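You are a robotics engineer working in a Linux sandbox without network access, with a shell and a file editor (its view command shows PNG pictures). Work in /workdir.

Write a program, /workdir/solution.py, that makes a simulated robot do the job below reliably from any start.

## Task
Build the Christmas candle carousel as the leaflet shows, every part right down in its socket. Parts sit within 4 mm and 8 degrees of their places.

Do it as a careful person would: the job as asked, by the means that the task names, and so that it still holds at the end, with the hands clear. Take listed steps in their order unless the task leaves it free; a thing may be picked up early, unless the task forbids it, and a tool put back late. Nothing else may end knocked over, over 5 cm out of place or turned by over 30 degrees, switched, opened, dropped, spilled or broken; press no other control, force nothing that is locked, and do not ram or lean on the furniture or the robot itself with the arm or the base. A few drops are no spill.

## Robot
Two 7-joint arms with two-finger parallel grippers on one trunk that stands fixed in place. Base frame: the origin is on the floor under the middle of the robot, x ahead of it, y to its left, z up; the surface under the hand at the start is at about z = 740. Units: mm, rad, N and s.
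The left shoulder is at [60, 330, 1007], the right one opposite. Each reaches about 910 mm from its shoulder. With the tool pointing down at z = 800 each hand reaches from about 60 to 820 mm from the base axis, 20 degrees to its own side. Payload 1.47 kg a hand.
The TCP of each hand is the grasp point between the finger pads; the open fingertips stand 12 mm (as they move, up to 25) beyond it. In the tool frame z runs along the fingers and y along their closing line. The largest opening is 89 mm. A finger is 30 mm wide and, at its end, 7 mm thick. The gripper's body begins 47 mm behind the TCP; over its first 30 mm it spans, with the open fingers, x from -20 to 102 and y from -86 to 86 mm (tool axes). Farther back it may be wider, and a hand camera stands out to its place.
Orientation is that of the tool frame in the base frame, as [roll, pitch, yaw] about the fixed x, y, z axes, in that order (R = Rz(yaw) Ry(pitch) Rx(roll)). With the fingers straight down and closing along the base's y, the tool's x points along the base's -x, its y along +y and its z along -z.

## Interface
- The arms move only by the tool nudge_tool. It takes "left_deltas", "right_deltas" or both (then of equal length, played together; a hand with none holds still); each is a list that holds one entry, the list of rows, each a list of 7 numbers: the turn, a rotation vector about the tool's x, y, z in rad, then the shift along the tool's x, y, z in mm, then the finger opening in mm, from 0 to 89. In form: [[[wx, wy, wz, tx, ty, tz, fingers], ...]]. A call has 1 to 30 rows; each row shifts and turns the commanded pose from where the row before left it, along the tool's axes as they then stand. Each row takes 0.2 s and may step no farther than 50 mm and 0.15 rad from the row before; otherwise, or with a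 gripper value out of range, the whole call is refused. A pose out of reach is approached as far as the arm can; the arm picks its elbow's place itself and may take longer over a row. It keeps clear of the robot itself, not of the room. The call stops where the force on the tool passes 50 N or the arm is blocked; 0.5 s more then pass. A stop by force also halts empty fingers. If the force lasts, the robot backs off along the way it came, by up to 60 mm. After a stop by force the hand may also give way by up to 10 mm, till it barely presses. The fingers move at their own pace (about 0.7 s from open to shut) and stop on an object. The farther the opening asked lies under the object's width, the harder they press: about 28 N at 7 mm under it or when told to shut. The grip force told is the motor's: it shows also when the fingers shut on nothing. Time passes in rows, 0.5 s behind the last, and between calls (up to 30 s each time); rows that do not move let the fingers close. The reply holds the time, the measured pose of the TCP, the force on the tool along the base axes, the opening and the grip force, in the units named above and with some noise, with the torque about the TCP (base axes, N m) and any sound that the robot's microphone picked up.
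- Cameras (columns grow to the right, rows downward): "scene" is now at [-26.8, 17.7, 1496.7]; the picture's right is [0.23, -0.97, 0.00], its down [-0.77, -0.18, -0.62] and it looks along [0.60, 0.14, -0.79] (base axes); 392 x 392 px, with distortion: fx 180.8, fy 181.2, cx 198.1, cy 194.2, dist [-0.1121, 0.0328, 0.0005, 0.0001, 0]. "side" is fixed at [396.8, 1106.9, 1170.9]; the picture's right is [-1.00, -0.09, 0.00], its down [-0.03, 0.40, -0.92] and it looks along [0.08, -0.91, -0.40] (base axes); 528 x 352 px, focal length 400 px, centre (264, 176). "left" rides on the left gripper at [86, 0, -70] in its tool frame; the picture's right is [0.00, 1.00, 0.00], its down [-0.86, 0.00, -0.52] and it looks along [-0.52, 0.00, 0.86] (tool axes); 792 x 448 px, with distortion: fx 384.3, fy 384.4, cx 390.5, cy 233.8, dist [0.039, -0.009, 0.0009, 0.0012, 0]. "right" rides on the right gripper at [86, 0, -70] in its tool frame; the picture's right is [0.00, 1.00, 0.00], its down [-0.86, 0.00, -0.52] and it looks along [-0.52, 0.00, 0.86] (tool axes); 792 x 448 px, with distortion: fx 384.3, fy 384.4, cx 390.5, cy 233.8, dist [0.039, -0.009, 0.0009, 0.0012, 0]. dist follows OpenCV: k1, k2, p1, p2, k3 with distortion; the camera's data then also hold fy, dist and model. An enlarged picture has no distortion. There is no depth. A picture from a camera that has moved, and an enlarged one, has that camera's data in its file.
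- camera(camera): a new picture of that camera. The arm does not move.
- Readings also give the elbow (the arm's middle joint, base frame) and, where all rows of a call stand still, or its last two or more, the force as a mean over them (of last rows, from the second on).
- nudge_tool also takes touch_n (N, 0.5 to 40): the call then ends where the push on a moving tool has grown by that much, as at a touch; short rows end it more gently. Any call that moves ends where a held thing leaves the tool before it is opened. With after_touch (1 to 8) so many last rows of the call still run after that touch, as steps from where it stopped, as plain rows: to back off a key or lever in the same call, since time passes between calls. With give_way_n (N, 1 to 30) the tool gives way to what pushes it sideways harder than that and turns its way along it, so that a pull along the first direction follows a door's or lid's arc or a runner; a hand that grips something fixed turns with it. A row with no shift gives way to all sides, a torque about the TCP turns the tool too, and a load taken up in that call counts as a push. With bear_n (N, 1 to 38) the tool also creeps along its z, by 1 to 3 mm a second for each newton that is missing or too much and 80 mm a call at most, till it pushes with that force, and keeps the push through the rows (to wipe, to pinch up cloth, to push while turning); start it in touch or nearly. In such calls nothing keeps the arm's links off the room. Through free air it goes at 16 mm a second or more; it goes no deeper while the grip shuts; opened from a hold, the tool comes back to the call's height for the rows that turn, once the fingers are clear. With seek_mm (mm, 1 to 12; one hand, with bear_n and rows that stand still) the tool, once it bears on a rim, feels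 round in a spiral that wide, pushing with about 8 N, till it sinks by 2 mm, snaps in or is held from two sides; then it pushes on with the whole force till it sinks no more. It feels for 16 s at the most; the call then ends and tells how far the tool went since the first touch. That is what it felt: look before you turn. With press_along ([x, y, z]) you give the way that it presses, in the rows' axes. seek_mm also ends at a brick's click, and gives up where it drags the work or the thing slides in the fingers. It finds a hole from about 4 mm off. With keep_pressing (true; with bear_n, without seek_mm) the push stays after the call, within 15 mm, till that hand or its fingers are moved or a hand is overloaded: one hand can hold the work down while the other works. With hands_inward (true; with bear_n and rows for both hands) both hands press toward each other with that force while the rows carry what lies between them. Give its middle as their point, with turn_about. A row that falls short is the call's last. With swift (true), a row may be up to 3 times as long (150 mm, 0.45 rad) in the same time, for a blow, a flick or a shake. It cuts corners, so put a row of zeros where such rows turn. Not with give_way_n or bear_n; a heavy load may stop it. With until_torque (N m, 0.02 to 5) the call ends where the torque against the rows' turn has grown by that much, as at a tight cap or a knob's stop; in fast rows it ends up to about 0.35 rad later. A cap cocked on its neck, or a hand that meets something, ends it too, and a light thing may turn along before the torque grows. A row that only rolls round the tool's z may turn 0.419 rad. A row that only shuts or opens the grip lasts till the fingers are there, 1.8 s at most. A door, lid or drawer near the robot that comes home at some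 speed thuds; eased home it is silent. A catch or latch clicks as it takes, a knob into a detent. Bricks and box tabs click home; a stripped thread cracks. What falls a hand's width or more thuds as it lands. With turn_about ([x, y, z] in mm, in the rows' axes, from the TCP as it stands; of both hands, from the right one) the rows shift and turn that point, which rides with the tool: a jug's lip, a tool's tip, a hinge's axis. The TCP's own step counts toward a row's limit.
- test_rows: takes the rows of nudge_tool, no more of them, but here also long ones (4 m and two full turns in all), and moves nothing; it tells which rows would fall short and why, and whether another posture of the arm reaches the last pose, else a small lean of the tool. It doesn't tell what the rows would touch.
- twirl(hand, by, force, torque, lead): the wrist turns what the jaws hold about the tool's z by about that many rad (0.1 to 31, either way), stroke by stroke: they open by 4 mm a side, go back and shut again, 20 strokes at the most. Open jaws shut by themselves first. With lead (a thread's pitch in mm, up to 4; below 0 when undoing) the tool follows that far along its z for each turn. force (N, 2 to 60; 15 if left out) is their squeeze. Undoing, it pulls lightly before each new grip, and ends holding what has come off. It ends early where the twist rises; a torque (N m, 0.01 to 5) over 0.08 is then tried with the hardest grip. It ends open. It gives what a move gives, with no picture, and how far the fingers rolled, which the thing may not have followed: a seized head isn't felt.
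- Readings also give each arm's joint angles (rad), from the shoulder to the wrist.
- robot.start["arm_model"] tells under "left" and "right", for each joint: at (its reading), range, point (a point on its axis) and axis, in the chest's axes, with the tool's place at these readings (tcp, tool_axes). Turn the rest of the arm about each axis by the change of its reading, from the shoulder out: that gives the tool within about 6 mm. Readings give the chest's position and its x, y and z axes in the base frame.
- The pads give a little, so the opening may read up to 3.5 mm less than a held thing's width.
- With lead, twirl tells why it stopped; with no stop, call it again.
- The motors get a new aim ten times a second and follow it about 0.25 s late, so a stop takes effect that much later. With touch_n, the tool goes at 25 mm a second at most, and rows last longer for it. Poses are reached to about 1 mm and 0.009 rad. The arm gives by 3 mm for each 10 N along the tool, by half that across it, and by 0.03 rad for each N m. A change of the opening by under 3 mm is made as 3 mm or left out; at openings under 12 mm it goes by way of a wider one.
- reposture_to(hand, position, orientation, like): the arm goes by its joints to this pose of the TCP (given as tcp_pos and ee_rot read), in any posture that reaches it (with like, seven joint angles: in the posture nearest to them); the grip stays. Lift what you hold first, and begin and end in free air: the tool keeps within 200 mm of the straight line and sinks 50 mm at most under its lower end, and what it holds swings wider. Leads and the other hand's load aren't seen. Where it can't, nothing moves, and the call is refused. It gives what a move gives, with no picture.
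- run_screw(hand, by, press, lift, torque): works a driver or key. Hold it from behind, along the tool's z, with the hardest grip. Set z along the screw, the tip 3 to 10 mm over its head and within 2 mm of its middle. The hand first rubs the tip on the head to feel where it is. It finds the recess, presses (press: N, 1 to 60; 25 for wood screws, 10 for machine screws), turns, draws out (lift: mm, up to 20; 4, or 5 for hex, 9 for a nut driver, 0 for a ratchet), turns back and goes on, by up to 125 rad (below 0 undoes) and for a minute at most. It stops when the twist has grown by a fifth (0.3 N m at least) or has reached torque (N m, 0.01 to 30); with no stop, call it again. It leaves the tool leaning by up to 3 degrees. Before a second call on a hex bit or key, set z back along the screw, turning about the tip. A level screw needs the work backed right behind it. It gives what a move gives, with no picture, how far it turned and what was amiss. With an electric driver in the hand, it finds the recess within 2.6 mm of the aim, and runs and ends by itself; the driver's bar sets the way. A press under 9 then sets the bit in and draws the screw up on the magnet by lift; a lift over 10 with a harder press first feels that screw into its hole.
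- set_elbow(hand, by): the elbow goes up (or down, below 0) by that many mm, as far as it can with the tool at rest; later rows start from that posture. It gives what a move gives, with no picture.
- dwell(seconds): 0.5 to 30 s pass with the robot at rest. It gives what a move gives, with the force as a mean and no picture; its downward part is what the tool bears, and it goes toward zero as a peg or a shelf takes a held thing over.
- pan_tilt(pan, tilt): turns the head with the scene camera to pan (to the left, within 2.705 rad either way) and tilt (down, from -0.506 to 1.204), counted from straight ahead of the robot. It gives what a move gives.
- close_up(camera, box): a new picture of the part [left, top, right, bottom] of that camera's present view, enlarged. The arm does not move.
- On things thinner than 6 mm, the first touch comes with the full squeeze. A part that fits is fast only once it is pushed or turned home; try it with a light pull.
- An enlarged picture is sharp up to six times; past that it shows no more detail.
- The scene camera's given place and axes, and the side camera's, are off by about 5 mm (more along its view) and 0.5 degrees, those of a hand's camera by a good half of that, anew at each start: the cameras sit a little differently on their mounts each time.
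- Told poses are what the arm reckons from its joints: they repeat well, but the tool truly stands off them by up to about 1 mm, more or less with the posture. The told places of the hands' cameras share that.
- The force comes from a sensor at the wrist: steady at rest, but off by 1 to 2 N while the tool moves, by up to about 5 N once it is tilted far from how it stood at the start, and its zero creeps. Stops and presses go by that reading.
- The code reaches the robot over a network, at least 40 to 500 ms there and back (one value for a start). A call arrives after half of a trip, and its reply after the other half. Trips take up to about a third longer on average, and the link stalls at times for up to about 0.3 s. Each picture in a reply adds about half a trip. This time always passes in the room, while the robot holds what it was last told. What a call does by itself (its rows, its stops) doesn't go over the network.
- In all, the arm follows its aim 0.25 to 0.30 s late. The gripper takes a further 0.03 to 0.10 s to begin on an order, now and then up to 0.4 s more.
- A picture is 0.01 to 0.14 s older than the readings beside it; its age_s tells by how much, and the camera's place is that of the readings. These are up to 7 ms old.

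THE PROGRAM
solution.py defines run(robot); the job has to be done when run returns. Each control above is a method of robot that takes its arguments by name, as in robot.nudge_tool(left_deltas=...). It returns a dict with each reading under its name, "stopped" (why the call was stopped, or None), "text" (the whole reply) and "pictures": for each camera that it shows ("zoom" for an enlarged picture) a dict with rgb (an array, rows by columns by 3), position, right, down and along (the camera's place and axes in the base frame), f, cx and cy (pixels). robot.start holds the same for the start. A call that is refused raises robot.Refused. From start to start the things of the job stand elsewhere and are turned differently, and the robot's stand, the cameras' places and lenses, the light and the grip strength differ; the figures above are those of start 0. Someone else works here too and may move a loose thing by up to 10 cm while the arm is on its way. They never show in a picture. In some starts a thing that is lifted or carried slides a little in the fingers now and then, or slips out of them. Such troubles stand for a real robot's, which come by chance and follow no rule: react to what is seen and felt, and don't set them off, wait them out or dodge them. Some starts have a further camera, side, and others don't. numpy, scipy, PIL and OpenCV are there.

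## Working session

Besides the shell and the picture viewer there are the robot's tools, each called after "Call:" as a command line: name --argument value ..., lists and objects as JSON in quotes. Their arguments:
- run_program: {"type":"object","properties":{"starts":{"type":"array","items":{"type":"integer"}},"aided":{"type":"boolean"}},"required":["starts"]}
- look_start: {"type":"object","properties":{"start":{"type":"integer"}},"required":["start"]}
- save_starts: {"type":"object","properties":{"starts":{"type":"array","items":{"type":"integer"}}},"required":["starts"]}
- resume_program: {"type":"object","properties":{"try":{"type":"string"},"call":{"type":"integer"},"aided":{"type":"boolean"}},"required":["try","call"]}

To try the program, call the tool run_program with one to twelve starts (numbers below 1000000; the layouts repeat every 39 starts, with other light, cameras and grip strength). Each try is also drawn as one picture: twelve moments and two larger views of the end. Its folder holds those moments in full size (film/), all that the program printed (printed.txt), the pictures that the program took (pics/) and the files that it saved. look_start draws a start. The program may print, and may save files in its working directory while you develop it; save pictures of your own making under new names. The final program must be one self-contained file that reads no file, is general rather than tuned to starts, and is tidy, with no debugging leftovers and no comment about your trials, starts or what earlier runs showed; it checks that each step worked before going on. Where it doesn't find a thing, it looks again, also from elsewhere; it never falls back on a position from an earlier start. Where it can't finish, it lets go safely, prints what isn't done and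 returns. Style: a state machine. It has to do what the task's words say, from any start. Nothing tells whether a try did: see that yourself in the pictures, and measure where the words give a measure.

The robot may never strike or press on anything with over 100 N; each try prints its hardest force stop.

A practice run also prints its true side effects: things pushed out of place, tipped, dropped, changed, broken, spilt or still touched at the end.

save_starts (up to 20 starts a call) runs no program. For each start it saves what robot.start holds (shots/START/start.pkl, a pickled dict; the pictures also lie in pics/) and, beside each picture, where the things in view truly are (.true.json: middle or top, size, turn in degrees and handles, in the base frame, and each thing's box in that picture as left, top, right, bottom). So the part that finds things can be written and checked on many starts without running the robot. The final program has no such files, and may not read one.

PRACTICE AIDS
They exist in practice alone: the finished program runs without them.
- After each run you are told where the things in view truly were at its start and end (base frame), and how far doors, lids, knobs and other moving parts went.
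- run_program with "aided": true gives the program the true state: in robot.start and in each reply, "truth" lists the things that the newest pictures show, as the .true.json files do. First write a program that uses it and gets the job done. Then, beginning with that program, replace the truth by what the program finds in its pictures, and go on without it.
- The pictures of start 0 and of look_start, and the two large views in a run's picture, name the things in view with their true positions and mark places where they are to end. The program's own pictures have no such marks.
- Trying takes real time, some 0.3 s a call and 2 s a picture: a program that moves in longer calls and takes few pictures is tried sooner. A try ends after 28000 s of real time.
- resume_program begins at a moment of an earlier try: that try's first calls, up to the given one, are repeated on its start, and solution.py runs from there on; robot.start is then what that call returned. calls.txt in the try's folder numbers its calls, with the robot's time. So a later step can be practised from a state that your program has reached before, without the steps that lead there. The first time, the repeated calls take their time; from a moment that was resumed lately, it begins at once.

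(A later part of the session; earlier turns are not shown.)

```bash
cd /workdir && cat src/a_geom.py src/b_models.py
```

```text
import copy
import enum
import functools
import itertools

import cv2
import numpy as np
from scipy import ndimage, optimize
from scipy.spatial import cKDTree
from scipy.spatial.transform import Rotation

PI = np.pi
X, Y, Z = np.eye(3)


# ---------------------------------------------------------------- rigid motions

def rot(vector):
    return Rotation.from_rotvec(vector).as_matrix()


def rotvec(R):
    return Rotation.from_matrix(R).as_rotvec()


def frame(p=(0, 0, 0), R=None):
    T = np.eye(4)
    T[:3, 3] = p
    if R is not None:
        T[:3, :3] = R
    return T


def flat(x, y, z, yaw=0.0):
    return frame((x, y, z), rot(Z * yaw))


def inv(T):
    return frame(-T[:3, :3].T @ T[:3, 3], T[:3, :3].T)


def apply(T, points):
    return np.asarray(points, float) @ T[:3, :3].T + T[:3, 3]


def carried(poses, points):
    """The points as they lie at each of the poses."""
    return points @ poses[:, :3, :3].transpose(0, 2, 1) + poses[:, None, :3, 3]


def shifted(T, by):
    return frame(T[:3, 3] + by, T[:3, :3])


def turned(T, vector, about):
    """T turned by a rotation vector about a point."""
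    R = rot(vector)
    return frame(about + R @ (T[:3, 3] - about), R @ T[:3, :3])


def unit(v):
    return v / np.maximum(np.linalg.norm(v, axis=-1, keepdims=True), 1e-12)


def norm(v):
    return float(np.linalg.norm(v))


def heading(angle):
    return np.array([np.cos(angle), np.sin(angle), 0.0])


def bearing_of(v):
    return float(np.arctan2(v[1], v[0]))


def wrap(angle, period=2 * PI):
    return (angle + period / 2) % period - period / 2


def angle_between(a, b):
    return float(np.arctan2(norm(np.cross(a, b)), np.dot(a, b)))


def swing(a, b):
    """The shortest rotation vector that takes direction a to b."""
    return unit(np.cross(a, b)) * angle_between(a, b)


# ---------------------------------------------------------------- meshes

class Mesh:
    """Triangles with a material each, and the edges that can show in a picture."""

    def __init__(self, *pieces):
        starts = np.cumsum([0] + [len(p[0]) for p in pieces])
        self.V = np.vstack([p[0] for p in pieces])
        self.pieces = pieces
        self.F = np.vstack([p[1] + s for p, s in zip(pieces, starts)])
        self.material = np.concatenate([np.full(len(p[1]), p[2]) for p in pieces])
        a, b, c = (self.V[self.F[:, k]] for k in range(3))
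        across = np.cross(b - a, c - a)
        self.area = np.linalg.norm(across, axis=1) / 2
        self.normal = unit(across)
        faces = {}
        for k, (i, j, m) in enumerate(self.F):
            if self.area[k] > 1e-6:
                for edge in ((i, j), (j, m), (m, i)):
                    faces.setdefault((min(edge), max(edge)), []).append(k)
        self.E = np.array(list(faces))
        self.sides = np.array([(f[0], f[-1]) for f in faces.values()])
        bend = np.sum(self.normal[self.sides[:, 0]] * self.normal[self.sides[:, 1]], 1)
        self.crease = (bend < 0.8) | (self.sides[:, 0] == self.sides[:, 1])
        self.middle = (self.V.min(0) + self.V.max(0)) / 2
        self.radius = np.linalg.norm(self.V - self.middle, axis=1).max()
        self.samples = {}

    def surface(self, spacing):
        """Points spread over the surface, with the face that each lies on."""
        if spacing not in self.samples:
            random = np.random.default_rng(0)
            count = int(12 * self.area.sum() / spacing ** 2) + 1
            face = random.choice(len(self.F), count, p=self.area / self.area.sum())
            points = np.einsum('nk,nkd->nd', random.dirichlet([1, 1, 1], count), self.V[self.F[face]])
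            _, keep = np.unique(np.round(points / spacing), axis=0, return_index=True)
            self.samples[spacing] = points[keep], face[keep]
        return self.samples[spacing]


def lathe(profile, material, at=(0, 0), n=32):
    """A solid of revolution; the profile (radius, z) runs outward along the bottom and then up."""
    a = np.arange(n) * 2 * PI / n
    grow = 2 / (1 + np.cos(PI / n))
    V = np.vstack([np.c_[at[0] + grow * r * np.cos(a), at[1] + grow * r * np.sin(a), np.full(n, z)]
                   for r, z in profile])
    i, j = np.arange(n), (np.arange(n) + 1) % n
    F = []
    for k in range(len(profile) - 1):
        low, high = k * n, k * n + n
        if profile[k][0] == 0:
            F.append(np.c_[np.full(n, low), high + j, high + i])
        elif profile[k + 1][0] == 0:
            F.append(np.c_[low + i, low + j, np.full(n, high)])
        else:
            F += [np.c_[low + i, low + j, high + j], np.c_[low + i, high + j, high + i]]
    return V, np.vstack(F), material


def prism(outline, low, high, material, T=np.eye(4)):
    """An upright prism on a counter-clockwise outline that can be seen whole from its middle."""
    outline = np.asarray(outline, float)
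    n = len(outline)
    ring = np.vstack([outline, outline.mean(0)])
    V = np.vstack([np.c_[ring, np.full(n + 1, low)], np.c_[ring, np.full(n + 1, high)]])
    i, j, m = np.arange(n), (np.arange(n) + 1) % n, np.full(n, n)
    up = n + 1
    F = np.vstack([np.c_[m, j, i], np.c_[i, j, j + up], np.c_[i, j + up, i + up], np.c_[m, i, j] + up])
    return apply(T, V), F, material


def block(xs, ys, zs, material, T=np.eye(4)):
    return prism([(xs[0], ys[0]), (xs[1], ys[0]), (xs[1], ys[1]), (xs[0], ys[1])], *zs, material, T)


def patch(outline, z, material, T=np.eye(4)):
    """A mark on a face that looks up, such as a stripe or the mouth of a hole."""
    n = len(outline)
    V = np.c_[np.asarray(outline, float), np.full(n, z)]
    return apply(T, V), np.c_[np.zeros(n - 2, int), np.arange(1, n - 1), np.arange(2, n)], material


def ring_of(radius, count, phase=0.0):
    return [radius * heading(phase + 2 * PI * k / count)[:2] for k in range(count)]


# ---------------------------------------------------------------- the parts (mm, in their own axes)

TABLE, WOOD, RED, BROWN, BRASS, WHITE, FIR, DARK = range(8)

SOCKET_RADIUS, CUP_RADIUS, RING_RADIUS, HOLE_RADIUS = 69.0, 85.0, 31.0, 21.0
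SHAFT_TOP = 185.0
NECK = 5.8 * Z
BLADE = frame(NECK, rot(X * np.radians(28)))


def square(x, y, half):
    return [(x - half, y - half), (x + half, y - half), (x + half, y + half), (x - half, y + half)]


def base_mesh():
    socket = [(11, 20), (11, 32.7), (10, 33.7), (4.15, 33.7), (4.15, 21)]
    cup = [(13.5, 20), (13.5, 20.7), (9.9, 20.7), (9.9, 36), (8.25, 36), (7.6, 35), (7.6, 21)]
    return Mesh(lathe([(0, 0), (100, 0), (100, 16.8), (97, 20), (0, 20)], BROWN, n=64),
                lathe([(8, 20), (8, 42), (4.2, 42), (2.6, 40), (2.6, 21)], BRASS, n=24),
                *[lathe(socket, RED, at, n=24) for at in ring_of(SOCKET_RADIUS, 4, PI / 4)],
                *[lathe(cup, BRASS, at, n=24) for at in ring_of(CUP_RADIUS, 4)])


def turntable_mesh():
    ring = [(14.05, 30), (14.05, 36.4), (12.4, 36.4), (12.0, 35.6), (12.0, 30)]
    return Mesh(lathe([(0, 0), (1.7, 0), (2.4, 0.8), (2.4, 24)], BRASS, n=12),
                lathe([(0, 24), (48, 24), (48, 29.2), (47.2, 30), (0, 30)], WHITE, n=48),
                lathe([(6.9, 30), (6.9, 58.5), (5, 60.7), (0, 60.7)], WOOD, n=24),
                lathe([(2.35, 60.7), (2.35, 184.2), (1.6, 185), (0, 185)], BRASS, n=16),
                *[lathe(ring, RED, at) for at in ring_of(RING_RADIUS, 3)])


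def tree_mesh():
    crown = [(8.8, 10.3), (13.45, 13.2), (13.45, 17.1), (9.8, 25.5), (11.45, 26.3), (11.45, 30.3),
             (8, 39), (9, 41.3), (9, 43.7), (0.75, 59), (0, 59)]
    return Mesh(lathe([(0, 0), (11.1, 0), (11.1, 8.3), (8.8, 10.3)], WOOD, n=24), lathe(crown, FIR, n=24))


def post_mesh():
    half = [(0, 0), (2.8, 0), (4, 1.2), (4, 12), (8, 12), (8, 20), (5.5, 24.2), (7.85, 29), (5.9, 34.5),
            (6.95, 50), (7.35, 67)]
    return Mesh(lathe(half + [(r, 134 - z) for r, z in half[-2::-1]], WOOD, n=20))


def cross_mesh():
    def boss(hole, radius, at=(0, 0)):
        return lathe([(hole, 12), (hole, 0), (radius, 0), (radius, 12), (hole, 12)], RED, at, n=24)

    arms = [block((11, 60), (-8, 8), (0.1, 11.9), RED, flat(0, 0, 0, PI / 4 + k * PI / 2)) for k in range(4)]
    return Mesh(boss(2.8, 15), *arms, *[boss(4.35, 12.5, at) for at in ring_of(SOCKET_RADIUS, 4, PI / 4)])


def candle_mesh():
    return Mesh(lathe([(0, 0), (6, 0), (6.9, 1), (6.9, 66.9), (4, 70), (0, 70)], RED, n=20),
                lathe([(0.6, 70), (0.6, 77), (0, 77)], WHITE, n=6))


def hub_mesh():
    holes = [patch(square(HOLE_RADIUS, 0, 3.12), 20.02, DARK, flat(0, 0, 0, k * PI / 3)) for k in range(6)]
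    return Mesh(lathe([(0, 0), (28, 0), (28, 20), (0, 20)], WOOD, n=48), *holes)


def vane_mesh():
    half = [(30, 11.05), (84.4, 22), (91.4, 21.1), (96.7, 17.3), (99.45, 12.4), (100.15, 7.5)]
    stripe = [(80.1, -17), (87.1, -18), (87.1, 18), (80.1, 17)]
    return Mesh(block((-3.03, 3.03), (-3.03, 3.03), (-13.5, 0), WOOD),
                block((-3.65, 33.8), (-3.95, 3.95), (0, 11.65), WOOD),
                prism([(x, -y) for x, y in half] + half[::-1], -0.95, 0.95, WOOD, BLADE),
                *[patch(stripe, 0.98, RED, BLADE @ frame(R=rot(X * side))) for side in (0, PI)])


def post_rack_mesh():
    return Mesh(block((-90.3, 90.3), (-42.7, 42.7), (0, 18), WOOD))


def vane_rack_mesh():
    return Mesh(block((-90.4, 90.4), (-25.4, 25.4), (0, 22), WOOD))


def stand_mesh():
    return Mesh(block((-37.7, 37.7), (-37.7, 37.7), (0, 24), WOOD))


def leaflet_mesh():
    board = frame((0, 0, 1), rot(-Y * np.radians(60)))
    return Mesh(block((0, 193), (-210, 210), (0, 2), WHITE), block((0, 297), (-210, 210), (-3, 1), WHITE, board))


def fingertip(gap):
    """How far the fingertips stand beyond the TCP at this opening."""
    return float(np.sqrt(54.9 ** 2 - (gap / 2 - 9) ** 2)) - 29.9


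def finger_boxes(gap):
    """One finger's pad, blade, backing, pivot and link, then the other's, as (x, y, z) spans in the tool frame."""
    tip, inner = fingertip(gap) - 0.4, gap / 2
    one = [((-14.3, 14.3), (inner, inner + 2), (tip - 37, tip - 1.2)),
           ((-15, 15), (inner + 2, inner + 7.1), (tip - 37, tip)),
           ((-10, 10), (inner + 7.1, inner + 13.3), (tip - 37, tip - 12.3)),
           ((-15, 15), (inner, inner + 22), (tip - 56, tip - 35)),
           ((-15, 15), (inner, 55 + 0.36 * gap), (-75, tip - 54))]
    return one + [(xs, (-ys[1], -ys[0]), zs) for xs, ys, zs in one]


def finger_mesh(gap, grow=0.0, pieces=5):
    return Mesh(*[block(*np.add(spans, (-grow, grow)), DARK)
                  for k, spans in enumerate(finger_boxes(gap)) if k % 5 < pieces])


class Kind:
    """A kind of thing: its shape, how many there are, and the ways in which it may stand or lie.

    period is the turn about its own z that leaves it the same (0 if any does). Each rest is a
    rotation and the height at which the thing is best seen from above when it rests so.
    """

    def __init__(self, name, mesh, count, period, rests, slots=()):
        self.name, self.mesh, self.count, self.period, self.slots = name, mesh, count, period, slots
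        self.rests = [(self.resting(Rotation.from_euler('xyz', (roll, pitch, 0), degrees=True).as_matrix()), height)
                      for roll, pitch, height in rests]

    def resting(self, R):
        return frame((0, 0, -np.min(self.mesh.V @ R[2])), R)


TREE = Kind('tree', tree_mesh(), 3, 0, [(0, 0, 20), (0, 99, 15)])
POST = Kind('post', post_mesh(), 4, 0, [(0, 90, 10)])
CANDLE = Kind('candle', candle_mesh(), 4, 0, [(0, 0, 20), (0, 90, 10)])
VANE = Kind('vane', vane_mesh(), 6, 2 * PI, [(-29.4, 10, 12), (152, 5.3, 6)])
CROSS = Kind('cross', cross_mesh(), 1, PI / 2, [(0, 0, 10)])
HUB = Kind('hub', hub_mesh(), 1, PI / 3, [(0, 0, 20)])
TURNTABLE = Kind('turntable', turntable_mesh(), 1, 2 * PI / 3, [(0, 0, 30), (0, 26.6, 25), (0, 106.4, 40)])
BASE = Kind('base', base_mesh(), 1, PI / 2, [(0, 0, 20)])
POST_RACK = Kind('post rack', post_rack_mesh(), 1, PI, [(0, 0, 20)],
                 [(kind, frame((x, y, z))) for kind, z in ((POST, 7), (CANDLE, 5))
                  for x in (-69, -23, 23, 69) for y in (-24, 24)])
VANE_RACK = Kind('vane rack', vane_rack_mesh(), 1, PI, [(0, 0, 20)],
                 [(VANE, flat(x, 18 * side, 22.2, side * PI / 2)) for x in (-64, 0, 64) for side in (-1, 1)])
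STAND = Kind('stand', stand_mesh(), 1, PI / 2, [(0, 0, 20)])
LEAFLET = Kind('leaflet', leaflet_mesh(), 1, 2 * PI, [(0, 0, 0)])


class Seats:
    """Where a kind of part goes: the kind that holds it, the poses in that one's axes, and how deep it goes in."""

    def __init__(self, holder, poses, depth):
        self.holder, self.poses, self.depth = holder, poses, depth


SEATS = {
    TURNTABLE: Seats(BASE, [frame((0, 0, 20))], 22),
    TREE: Seats(TURNTABLE, [frame((*at, 30)) for at in ring_of(RING_RADIUS, 3)], 6.4),
    POST: Seats(BASE, [frame((*at, 21.7)) for at in ring_of(SOCKET_RADIUS, 4, PI / 4)], 12),
    CROSS: Seats(BASE, [frame((0, 0, 143.7))], 12),
    CANDLE: Seats(BASE, [frame((*at, 20)) for at in ring_of(CUP_RADIUS, 4)], 16),
    HUB: Seats(CROSS, [frame((0, 0, 47.3))], 14),
    VANE: Seats(HUB, [flat(0, 0, 0, k * PI / 3) @ frame((HOLE_RADIUS, 0, 20.1)) for k in range(6)], 13.5)}
```

```bash
cd /workdir && cat src/c_fit.py src/d_arm.py
```

```text
# ---------------------------------------------------------------- pictures and edge fitting

# Colours against the table's green: the logarithms of red / green, blue / green and brightness.
SWATCHES = np.array([
    (TABLE, 0, 0, 0), (TABLE, 0, 0, 0.3), (TABLE, -0.02, -0.03, -0.5), (TABLE, 0, -0.05, -1),
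    (WOOD, 0.35, -0.11, 0.5), (WOOD, 0.4, -0.2, 0.1), (WOOD, 0.38, -0.24, -0.4),
    (RED, 0.8, 0.16, 0), (RED, 1.2, 0.15, -0.6), (RED, 0.6, 0.15, 0.2), (RED, 0.9, 0.1, -1),
    (BROWN, 0.62, -0.22, -0.15), (BROWN, 0.55, -0.1, 0.05), (BROWN, 0.68, -0.25, -0.8),
    (BRASS, 0.42, -0.9, 0), (BRASS, 0.38, -0.6, 0.3), (BRASS, 0.4, -0.7, -0.7),
    (WHITE, 0.24, 0.13, 0.6), (WHITE, 0.24, 0.13, 0.1),
    (FIR, -0.42, -0.37, -0.45), (FIR, -0.3, -0.3, -0.9),
    (DARK, 0.22, 0.14, -1.2), (DARK, 0.22, 0.14, -0.6)])


class Camera:
    """What has been learnt about a hand camera: how it sits on its mount and how it sees the table."""

    def __init__(self, mount):
        self.mount, self.correction = mount, np.eye(4)
        self.greens = []

    def note_green(self, rgb):
        red, green, blue = np.log(rgb[::8, ::8].reshape(-1, 3) + 4.0).T
        table = (green - (red + blue) / 2 > 0.1) & (green > max(np.median(green) - 0.5, 3.5)) & (green > red - 0.02)
        if table.mean() > 0.15:
            self.greens.append([np.median(c[table]) for c in (red, green, blue)])

    def materials(self, rgb):
        """The likeliest material at each pixel."""
        level = np.log(cv2.GaussianBlur(rgb.astype(np.float32), (0, 0), 0.8) + 4) - np.median(self.greens, 0)
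        colour = level @ np.array([[1, 0, 0], [-1, -1, 0.3], [0, 1, 0]])
        swatches = SWATCHES[:, 1:] * [1, 1, 0.3]
        return SWATCHES[np.argmax(colour @ swatches.T - 0.5 * np.sum(swatches ** 2, 1), -1), 0].astype(np.uint8)


class View:
    """An undistorted picture from a hand camera, with the poses of the camera and the fingers."""

    def __init__(self, picture, camera, tool, gap, load=()):
        self.rgb = np.ascontiguousarray(picture['rgb'])
        self.f = picture['f']
        self.centre = np.array([picture['cx'], picture['cy']]) - 0.5
        self.size = np.array(self.rgb.shape[1::-1])
        self.told, self.camera, self.tool, self.gap = tool @ camera.mount, camera, tool, gap
        self.screens = [(finger_mesh(gap, 1.2), tool), *load]
        self.blurs = {}

    @property
    def T(self):
        return self.told @ self.camera.correction

    def materials(self):
        return self.camera.materials(self.rgb)

    def cover(self, bodies):
        """For each material, the pixels in which it shows on these bodies."""
        masks = np.zeros((DARK + 1, *self.rgb.shape[:2]), np.uint8)
        for mesh, pose in bodies:
            for vertices, _, material in mesh.pieces:
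                seen = apply(inv(self.T) @ pose, vertices)
                if seen[:, 2].max() > 20:
                    seen[:, 2] = np.maximum(seen[:, 2], 10)
                    outline = cv2.convexHull(np.round(self.pixels(seen)).astype(np.int32))
                    cv2.fillConvexPoly(masks[material], outline, 1)
        return masks > 0

    def pixels(self, seen):
        return self.f * seen[..., :2] / np.maximum(seen[..., 2:], 1.0) + self.centre

    def project(self, points):
        return self.pixels(apply(inv(self.T), points))

    def inside(self, uv, border=0):
        return np.all((uv >= border) & (uv <= self.size - 1 - border), axis=-1)

    def on_level(self, uv, z):
        """Where the rays of these pixels meet the level z."""
        xy = (np.asarray(uv, float) - self.centre) / self.f
        ray = np.concatenate([xy, np.ones_like(xy[..., :1])], -1) @ self.T[:3, :3].T
        return self.T[:3, 3] + ray * (z - self.T[2, 3]) / np.minimum(ray[..., 2:], -0.02)

    def scale_at(self, point):
        """Pixels to the millimetre."""
        return self.f / max(apply(inv(self.T), point)[2], 20.0)

    def sample(self, uv, blur):
        if blur not in self.blurs:
            smooth = cv2.GaussianBlur(self.rgb.astype(np.float32), (0, 0), blur)
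            self.blurs[blur] = np.sqrt(smooth / (smooth.mean() + 1) + 0.05)
        return np.stack([ndimage.map_coordinates(self.blurs[blur][..., k], [uv[..., 1], uv[..., 0]],
                                                 order=1, mode='nearest') for k in range(3)], -1)

    def hidden(self, seen, bodies):
        """Which of these points, in camera axes, lie behind one of the bodies (mesh, pose)."""
        out = np.zeros(len(seen), bool)
        ray = seen[:, :2] / seen[:, 2:]
        for mesh, pose in bodies if len(seen) else ():
            T = inv(self.T) @ pose
            middle = apply(T, mesh.middle)
            if np.linalg.norm(np.cross(unit(seen), middle), axis=1).min() > mesh.radius:
                continue
            corners = apply(T, mesh.V)[mesh.F]
            normal = mesh.normal @ T[:3, :3].T
            level = np.sum(normal * corners[:, 0], 1)
            front = (level < 0) & (corners[..., 2].min(1) > 5)
            corners, normal, level = corners[front], normal[front], level[front]
            shape = corners[..., :2] / corners[..., 2:]
            low, high = shape.min(1), shape.max(1)
            i, k = np.nonzero((ray[:, None, 0] >= low[:, 0]) & (ray[:, None, 0] <= high[:, 0])
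                              & (ray[:, None, 1] >= low[:, 1]) & (ray[:, None, 1] <= high[:, 1]))
            d = shape[k] - ray[i, None]
            e = np.roll(d, -1, axis=1)
            within = np.all(d[..., 0] * e[..., 1] - d[..., 1] * e[..., 0] <= 0, axis=1)
            toward = np.sum(normal[k] * seen[i], 1)
            before = (toward - level[k] < -0.25)
            out[i[within & before]] = True
        return out


def contour(view, mesh, pose, others=(), count=500):
    """Visible points of the mesh's outline and creases: edge, place along it, point and direction."""
    T = inv(view.T) @ pose
    eye = inv(T)[:3, 3]
    front = np.sum(mesh.normal * (eye - mesh.V[mesh.F[:, 0]]), 1) > 0
    one, two = front[mesh.sides[:, 0]], front[mesh.sides[:, 1]]
    edges = np.nonzero((one != two) | (mesh.crease & one))[0]
    ends = view.pixels(apply(T, mesh.V[mesh.E[edges]]))
    length = np.minimum(np.linalg.norm(ends[:, 1] - ends[:, 0], axis=1), 3000) + 1e-9
    run = np.cumsum(length)
    marks = np.arange(1.0, run[-1], max(run[-1] / (2 * count), 3.0))
    k = np.searchsorted(run, marks)
    edge, along = edges[k], 1 - (run[k] - marks) / length[k]
    a, b = mesh.V[mesh.E[edge, 0]], mesh.V[mesh.E[edge, 1]]
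    points = a + (b - a) * along[:, None]
    seen = apply(T, points)
    keep = np.nonzero((seen[:, 2] > 20) & view.inside(view.pixels(seen), 4))[0]
    keep = keep[~view.hidden(seen[keep], [(mesh, pose), *others, *view.screens])]
    return edge[keep], along[keep], points[keep], unit(b - a)[keep]


def edge_normals(view, pose, points, directions):
    uv = view.project(apply(pose, points))
    tangent = unit(view.project(apply(pose, points + 0.1 * directions)) - uv)
    return uv, np.c_[-tangent[:, 1], tangent[:, 0]]


def find_edges(view, uv, normal, reach):
    """The offset of the likeliest picture edge along each normal, and how clear it is (0 to 1)."""
    pitch = max(0.5, reach / 14)
    blur = 1.0 if reach < 8 else 1.6
    offsets = np.arange(-np.ceil(reach / pitch) - 2, np.ceil(reach / pitch) + 2.5) * pitch
    tangent = np.c_[normal[:, 1], -normal[:, 0]]
    line = uv[:, None] + offsets[:, None] * normal[:, None]
    colour = sum(view.sample(line + side * tangent[:, None], blur) for side in (-1.5, 0, 1.5)) / 3
    slope = np.linalg.norm(colour[:, 2:] - colour[:, :-2], axis=2) / (2 * pitch)
    left, mid, right = slope[:, :-2], slope[:, 1:-1], slope[:, 2:]
    offsets = offsets[2:-2]
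    merit = np.where((mid >= left) & (mid > right), np.sqrt(mid), 0) / (1 + 2 * (offsets / reach) ** 2)
    rows, best = np.arange(len(uv)), merit.argmax(1)
    a, b, c = left[rows, best], mid[rows, best], right[rows, best]
    found = offsets[best] + pitch * np.clip((a - c) / np.minimum(2 * (a - 2 * b + c), -1e-9), -0.5, 0.5)
    clear = np.clip((b - 0.006) / 0.02, 0, 1) * (merit[rows, best] > 0)
    return found, clear


def edge_misses(view, seen, normal, target):
    """By how many pixels each point misses its edge, and how that changes as the point moves."""
    depth = seen[:, 2:]
    slope = np.c_[normal, -np.sum(normal * seen[:, :2] / depth, 1)] * view.f / depth
    return np.sum(normal * (target - view.pixels(seen)), 1), slope


class Fit:
    """A fitted pose and the edges that its outline met.

    share tells how much of the outline was found, crosswise how much of what runs across the picture.
    """

    def __init__(self, pose, share=0.0, crosswise=0.0, points=0, matches=()):
        self.pose, self.share, self.crosswise, self.points, self.matches = pose, share, crosswise, points, matches


def fit_pose(mesh, pose, views, spread, reach=3.0, others=(), pivot=None, expected=None, axes=np.eye(3)):
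    """Moves the pose until the mesh's edges lie on the pictures' edges.

    spread holds how far the pose may lie from the expected one: three turns (rad) and three
    shifts (mm) of the pivot along the axes. reach (mm) is how far edges are sought at first.
    """
    pivot = mesh.middle if pivot is None else pivot
    expected = pose if expected is None else expected
    axes = np.kron(np.eye(2), axes)
    prior = axes @ np.diag(1 / np.asarray(spread, float) ** 2) @ axes.T
    for width in (reach, reach * 0.7, reach * 0.45, reach * 0.25, reach * 0.12, 0, 0):
        matches = []
        for view in views:
            _, _, points, directions = contour(view, mesh, pose, others)
            if len(points):
                uv, normal = edge_normals(view, pose, points, directions)
                pixels = max(width * view.scale_at(apply(pose, pivot)), 2.5)
                found, clear = find_edges(view, uv, normal, pixels)
                matches.append((view, points, normal, uv + found[:, None] * normal, clear, pixels))
        if not matches:
            return Fit(pose)
        for _ in range(4):
            centre = apply(pose, pivot)
            information = prior.copy()
            pull = prior @ np.r_[rotvec(expected[:3, :3] @ pose[:3, :3].T), apply(expected, pivot) - centre]
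            met = []
            for view, points, normal, target, clear, pixels in matches:
                world = apply(pose, points)
                miss, slope = edge_misses(view, apply(inv(view.T), world), normal, target)
                slope = slope @ view.T[:3, :3].T
                J = np.c_[np.cross(world - centre, slope), slope]
                scale = pixels / 3.5
                weight = clear / (1 + (miss / scale) ** 2) ** 2 / (2 * scale) ** 2
                information += J.T @ (J * weight[:, None])
                pull += J.T @ (miss * weight)
                met.append((clear > 0.1) & (np.abs(miss) < max(1.4, 0.2 * view.scale_at(centre))))
            step = np.linalg.solve(information, pull)
            pose = shifted(turned(pose, step[:3], centre), step[3:])
    met, across = np.concatenate(met), np.concatenate([match[2][:, 1] ** 2 for match in matches])
    return Fit(pose, met.mean(), met @ across / (across.sum() + 3), len(met), matches)


def slide_to_edges(view, mesh, pose, spread, reach, others=()):
    """Shifts the pose by up to reach mm across the picture, to where its outline meets most edges."""
    _, _, points, directions = contour(view, mesh, pose, others, count=200)
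    if len(points) < 10:
        return pose
    uv, normal = edge_normals(view, pose, points, directions)
    centre = apply(pose, points).mean(0)
    pixels = reach * view.scale_at(centre)
    pitch = max(1.0, pixels / 16)
    smooth = cv2.GaussianBlur(view.rgb.astype(np.float32), (0, 0), max(1.0, 0.6 * pitch))
    smooth = np.sqrt(smooth / (smooth.mean() + 1) + 0.05)
    gy, gx = np.gradient(smooth, axis=(0, 1))
    steps = np.arange(-np.ceil(pixels / pitch), np.ceil(pixels / pitch) + 1) * pitch
    grid = np.array(list(itertools.product(steps, steps)))
    u, v = np.moveaxis(np.clip(np.round(uv + grid[:, None]).astype(int), 0, view.size - 1), -1, 0)
    across = np.linalg.norm(gx[v, u] * normal[:, :1] + gy[v, u] * normal[:, 1:], axis=-1)
    along = np.linalg.norm(gx[v, u] * normal[:, 1:] - gy[v, u] * normal[:, :1], axis=-1)
    score = np.clip(across - along, 0, 0.05 / max(1.0, 0.6 * pitch)).mean(1)
    best = grid[np.argmax(score * (1 - 0.1 * np.sum(grid ** 2, 1) / pixels ** 2))]
    J = (view.project(centre + np.eye(3)) - view.project(centre)).T
    cover = np.diag(np.asarray(spread[3:], float) ** 2)
    return shifted(pose, cover @ J.T @ np.linalg.solve(J @ cover @ J.T + 0.25 * np.eye(2), best))


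# ---------------------------------------------------------------- the arms

class Trouble(Exception):
    """A step did not go as planned."""


class NoWay(Trouble):
    """A hand cannot be taken safely to a pose."""


class Kinematics:
    """Forward and inverse kinematics of one arm, for many poses at once."""

    def __init__(self, model, chest):
        self.at = np.array(model['at'])
        self.limits = np.array(model['range'])
        self.points = apply(chest, model['point'])
        self.axes = unit(np.array(model['axis']) @ chest[:3, :3].T)
        self.tool = chest @ frame(model['tcp'], Rotation.from_matrix(np.transpose(model['tool_axes'])).as_matrix())
        self.shoulder = self.points[1]

    def forward(self, q):
        """Tool rotation and position, and each joint's point and axis."""
        R, p = np.tile(np.eye(3), (len(q), 1, 1)), np.zeros((len(q), 3))
        points, axes = [], []
        for k, (point, axis) in enumerate(zip(self.points, self.axes)):
            points.append(R @ point + p)
            axes.append(R @ axis)
            K = np.cross(np.eye(3), axis)
            a = (q[:, k] - self.at[k])[:, None, None]
            R = R @ (np.eye(3) + np.sin(a) * K + (1 - np.cos(a)) * (K @ K))
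            p = points[-1] - R @ point
        return R @ self.tool[:3, :3], R @ self.tool[:3, 3] + p, np.stack(points, 1), np.stack(axes, 1)

    def poses(self, q):
        R, p, _, _ = self.forward(q)
        out = np.tile(np.eye(4), (len(q), 1, 1))
        out[:, :3, :3], out[:, :3, 3] = R, p
        return out

    def strain(self, q):
        """How awkward each posture is: near a joint's limit, stretched, or with the wrist straight."""
        spare = np.minimum(q - self.limits[:, 0], self.limits[:, 1] - q)
        return (np.sum(np.maximum(0, 1 - spare / 0.5) ** 2, 1) + 4 * np.maximum(0, 1.2 - q[:, 3]) ** 2
                + 6 * np.maximum(0, 0.35 - np.abs(q[:, 5])) + q ** 2 @ [0, 0, 0.5, 0, 0.1, 0, 0.03])

    def seed(self, poses):
        """An elbow-up posture near each pose."""
        z = poses[:, :3, 2]
        out = poses[:, :3, 3] - 247 * z - self.shoulder
        azimuth = np.arctan2(out[:, 1], out[:, 0])
        q = np.tile([0, 0.4, 0, 1.6, 0, 1.2, 0], (len(poses), 1))
        q[:, 0] = azimuth * self.axes[0, 2]
        q[:, 5] -= 0.7 * (z[:, 0] * np.cos(azimuth) + z[:, 1] * np.sin(azimuth))
        R, _, _, axes = self.forward(q)
        x, wanted = R[:, :, 0], poses[:, :3, 0]
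        q[:, 6] = np.arctan2(np.sum(np.cross(x, wanted) * axes[:, 6], 1), np.sum(x * wanted, 1))
        return q

    def solve(self, poses, start=None, rounds=22):
        """Joint angles for the poses, and for each whether it is reached with room to spare."""
        poses = np.asarray(poses)
        q = self.seed(poses) if start is None else np.array(start, float)
        low, high = self.limits[:, 0] + 0.1, self.limits[:, 1] - 0.1
        low[3] = 0.56
        for k in range(rounds + 1):
            R, p, points, axes = self.forward(q)
            miss = np.c_[(poses[:, :3, 3] - p) / 300, rotvec(poses[:, :3, :3] @ R.transpose(0, 2, 1))]
            if k == rounds:
                break
            J = np.concatenate([np.cross(axes, p[:, None] - points) / 300, axes], 2).transpose(0, 2, 1)
            J[np.abs(q[:, 6]) >= high[6], :, 6] = 0  # at the wrist's limit the elbow swivels instead
            back = J.transpose(0, 2, 1) @ np.linalg.inv(J @ J.transpose(0, 2, 1) + 0.001 * np.eye(6))
            ease = -q * [0, 0, 0.5, 0, 0.1, 0, 0] * (k < rounds - 5)
            step = ease + (back @ (miss - (J @ ease[..., None])[..., 0])[..., None])[..., 0]
            q = np.clip(q + step / np.maximum(1, np.abs(step).max(1, keepdims=True) / 0.4), low, high)
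        return q, np.linalg.norm(miss, axis=1) < 0.004


class Arm:
    """One arm with its gripper and camera."""

    def __init__(self, robot, side, readings):
        self.robot, self.side, self.readings = robot, side, readings
        start = robot.start
        chest = frame(start['chest position'], np.transpose(start['chest axes']))
        self.kinematics = Kinematics(start['arm_model'][side], chest)
        self.lens = start['pictures'][side]
        axes = Rotation.from_matrix(np.transpose([self.lens[name] for name in ('right', 'down', 'along')]))
        self.camera = Camera(inv(self.pose) @ frame(self.lens['position'], axes.as_matrix()))
        self.aim = self.pose
        self.opening = float(self.reading('finger_gap'))
        self.other = None
        self.parked = None
        self.held, self.hold, self.width = None, None, 0.0
        self.mishaps = []

    def reading(self, name):
        return self.readings[f'{self.side}_{name}']

    @property
    def pose(self):
        return frame(self.reading('tcp_pos'), Rotation.from_euler('xyz', self.reading('ee_rot')).as_matrix())

    @property
    def joints(self):
        return np.array(self.reading('joint angles'))

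    @property
    def force(self):
        return np.array(self.reading('force'))

    @property
    def gap(self):
        return self.reading('finger_gap')

    @property
    def mount(self):
        return self.camera.mount @ self.camera.correction

    def take(self, reply):
        self.readings.update(reply)
        if self.held:
            self.held.pose = self.pose @ self.hold
            if self.gap < self.width - 3.5:
                lost, self.held, self.aim = self.held, None, self.pose
                raise Trouble(f'the {lost.kind.name} has slipped from the {self.side} hand')
        return reply['stopped']

    def off(self, pose):
        """How far the tool stands from a pose, in mm and rad."""
        error = inv(self.pose) @ pose
        return norm(error[:3, 3]), norm(rotvec(error[:3, :3]))

    def move(self, *poses, step=40.0, turn=0.12, opening=None, still=0, **options):
        """Goes through the poses on straight lines. Returns why it was stopped, or None."""
        if opening is not None:
            self.opening = float(np.clip(opening, 0, 89))
        rows = []
        for pose in poses:
            way = pose[:3, 3] - self.aim[:3, 3]
            twist = rotvec(self.aim[:3, :3].T @ pose[:3, :3])
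            n = max(1, int(np.ceil(max(norm(way) / step, norm(twist) / turn))))
            for k in range(n):
                R = self.aim[:3, :3] @ rot(twist * k / n)
                rows.append([*(twist / n), *(R.T @ way / n), self.opening])
            self.aim = pose
        rows += [[0, 0, 0, 0, 0, 0, self.opening]] * still
        stopped = None
        while rows and not stopped:
            chunk, rows = np.array(rows[:30], float).tolist(), rows[30:]
            stopped = self.take(self.robot.nudge_tool(**{self.side + '_deltas': [chunk]}, **options))
        distance, angle = self.off(self.aim)
        if stopped or distance > 3 or angle > 0.025:
            self.aim = frame(self.pose[:3, 3], (self.pose if angle > 0.025 else self.aim)[:3, :3])
        return stopped

    def shift(self, by, **options):
        return self.move(shifted(self.aim, by), **options)

    def grip(self, opening, still=2):
        return self.move(opening=opening, still=still)

    def settle(self, pose, point=(0, 0, 0), tolerance=0.3):
        """Brings a point of the tool frame closely to where it lies at this pose.

        The joints move in steps of up to a millimetre, so the tool comes down with slightly
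        different tilts until one of them lands near enough.
        """
        goal, nominal = apply(pose, point), self.aim
        for attempt in range(14):
            here, askew = apply(self.pose, point), self.off(pose)[1] > 0.011
            miss = goal - here
            if norm(miss[:2]) < tolerance * (1 + 0.06 * attempt) and abs(miss[2]) < 1 and not askew:
                break
            nominal = turned(nominal, askew * rotvec(pose[:3, :3] @ self.pose[:3, :3].T), here)
            nominal = shifted(nominal, miss * (1 if norm(miss) > 1.2 else 0.4))
            aim = turned(nominal, 0.0025 * heading(2.4 * attempt), goal)
            stopped = self.move(shifted(aim, 3 * Z), aim, step=12)
            if stopped:
                raise Trouble(f'the {self.side} hand was stopped: {stopped}')
        note('   settle', attempt, miss.round(2), round(self.off(pose)[1], 4))  # DBG

    def seek(self, direction, force, width):
        """Bears on a rim and feels round for the hole."""
        along = (direction @ self.aim[:3, :3]).tolist()
        return self.move(still=3, bear_n=force, seek_mm=width, press_along=along)

    def reposture(self, pose, joints):
        """Goes to a pose by the joints, so that the elbow ends where it is meant to."""
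        stopped = self.take(self.robot.reposture_to(
            hand=self.side, position=pose[:3, 3].tolist(), like=[float(a) for a in joints],
            orientation=Rotation.from_matrix(pose[:3, :3]).as_euler('xyz').tolist()))
        self.aim = pose if self.off(pose)[0] < 2.5 else self.pose
        return stopped

    def weight(self):
        self.move(still=4)
        return -self.reading('mean force')[2]

    def photo(self, points=None, border=12, load=()):
        """A picture from the hand camera, enlarged on these points; the load's bodies only hide things in it."""
        height, width = self.lens['rgb'].shape[:2]
        low, high = np.zeros(2), np.array([width, height], float)
        if points is not None:
            seen = apply(inv(self.pose @ self.mount), points)
            uv = self.lens['f'] * seen[:, :2] / np.maximum(seen[:, 2:], 20) + [self.lens['cx'], self.lens['cy']]
            a, b = np.clip(uv.min(0) - border, low, high), np.clip(uv.max(0) + border, low, high)
            half = high / 2 * max(((b - a) / high).max(), 0.18)
            middle = np.clip((a + b) / 2, half, high - half)
            low, high = middle - half, middle + half
        picture = self.robot.close_up(camera=self.side, box=[int(round(c)) for c in (*low, *high)])['pictures']['zoom']
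        return View(picture, self.camera, self.pose, self.gap, load)


def tool_axes(azimuth, lean=0.0, roll=0.0):
    """Fingers down with the camera toward the azimuth, then leaning so that they point that way."""
    return rot(Z * azimuth) @ rot(-Y * lean) @ rot(X * roll) @ np.diag([1.0, -1.0, -1.0])
```

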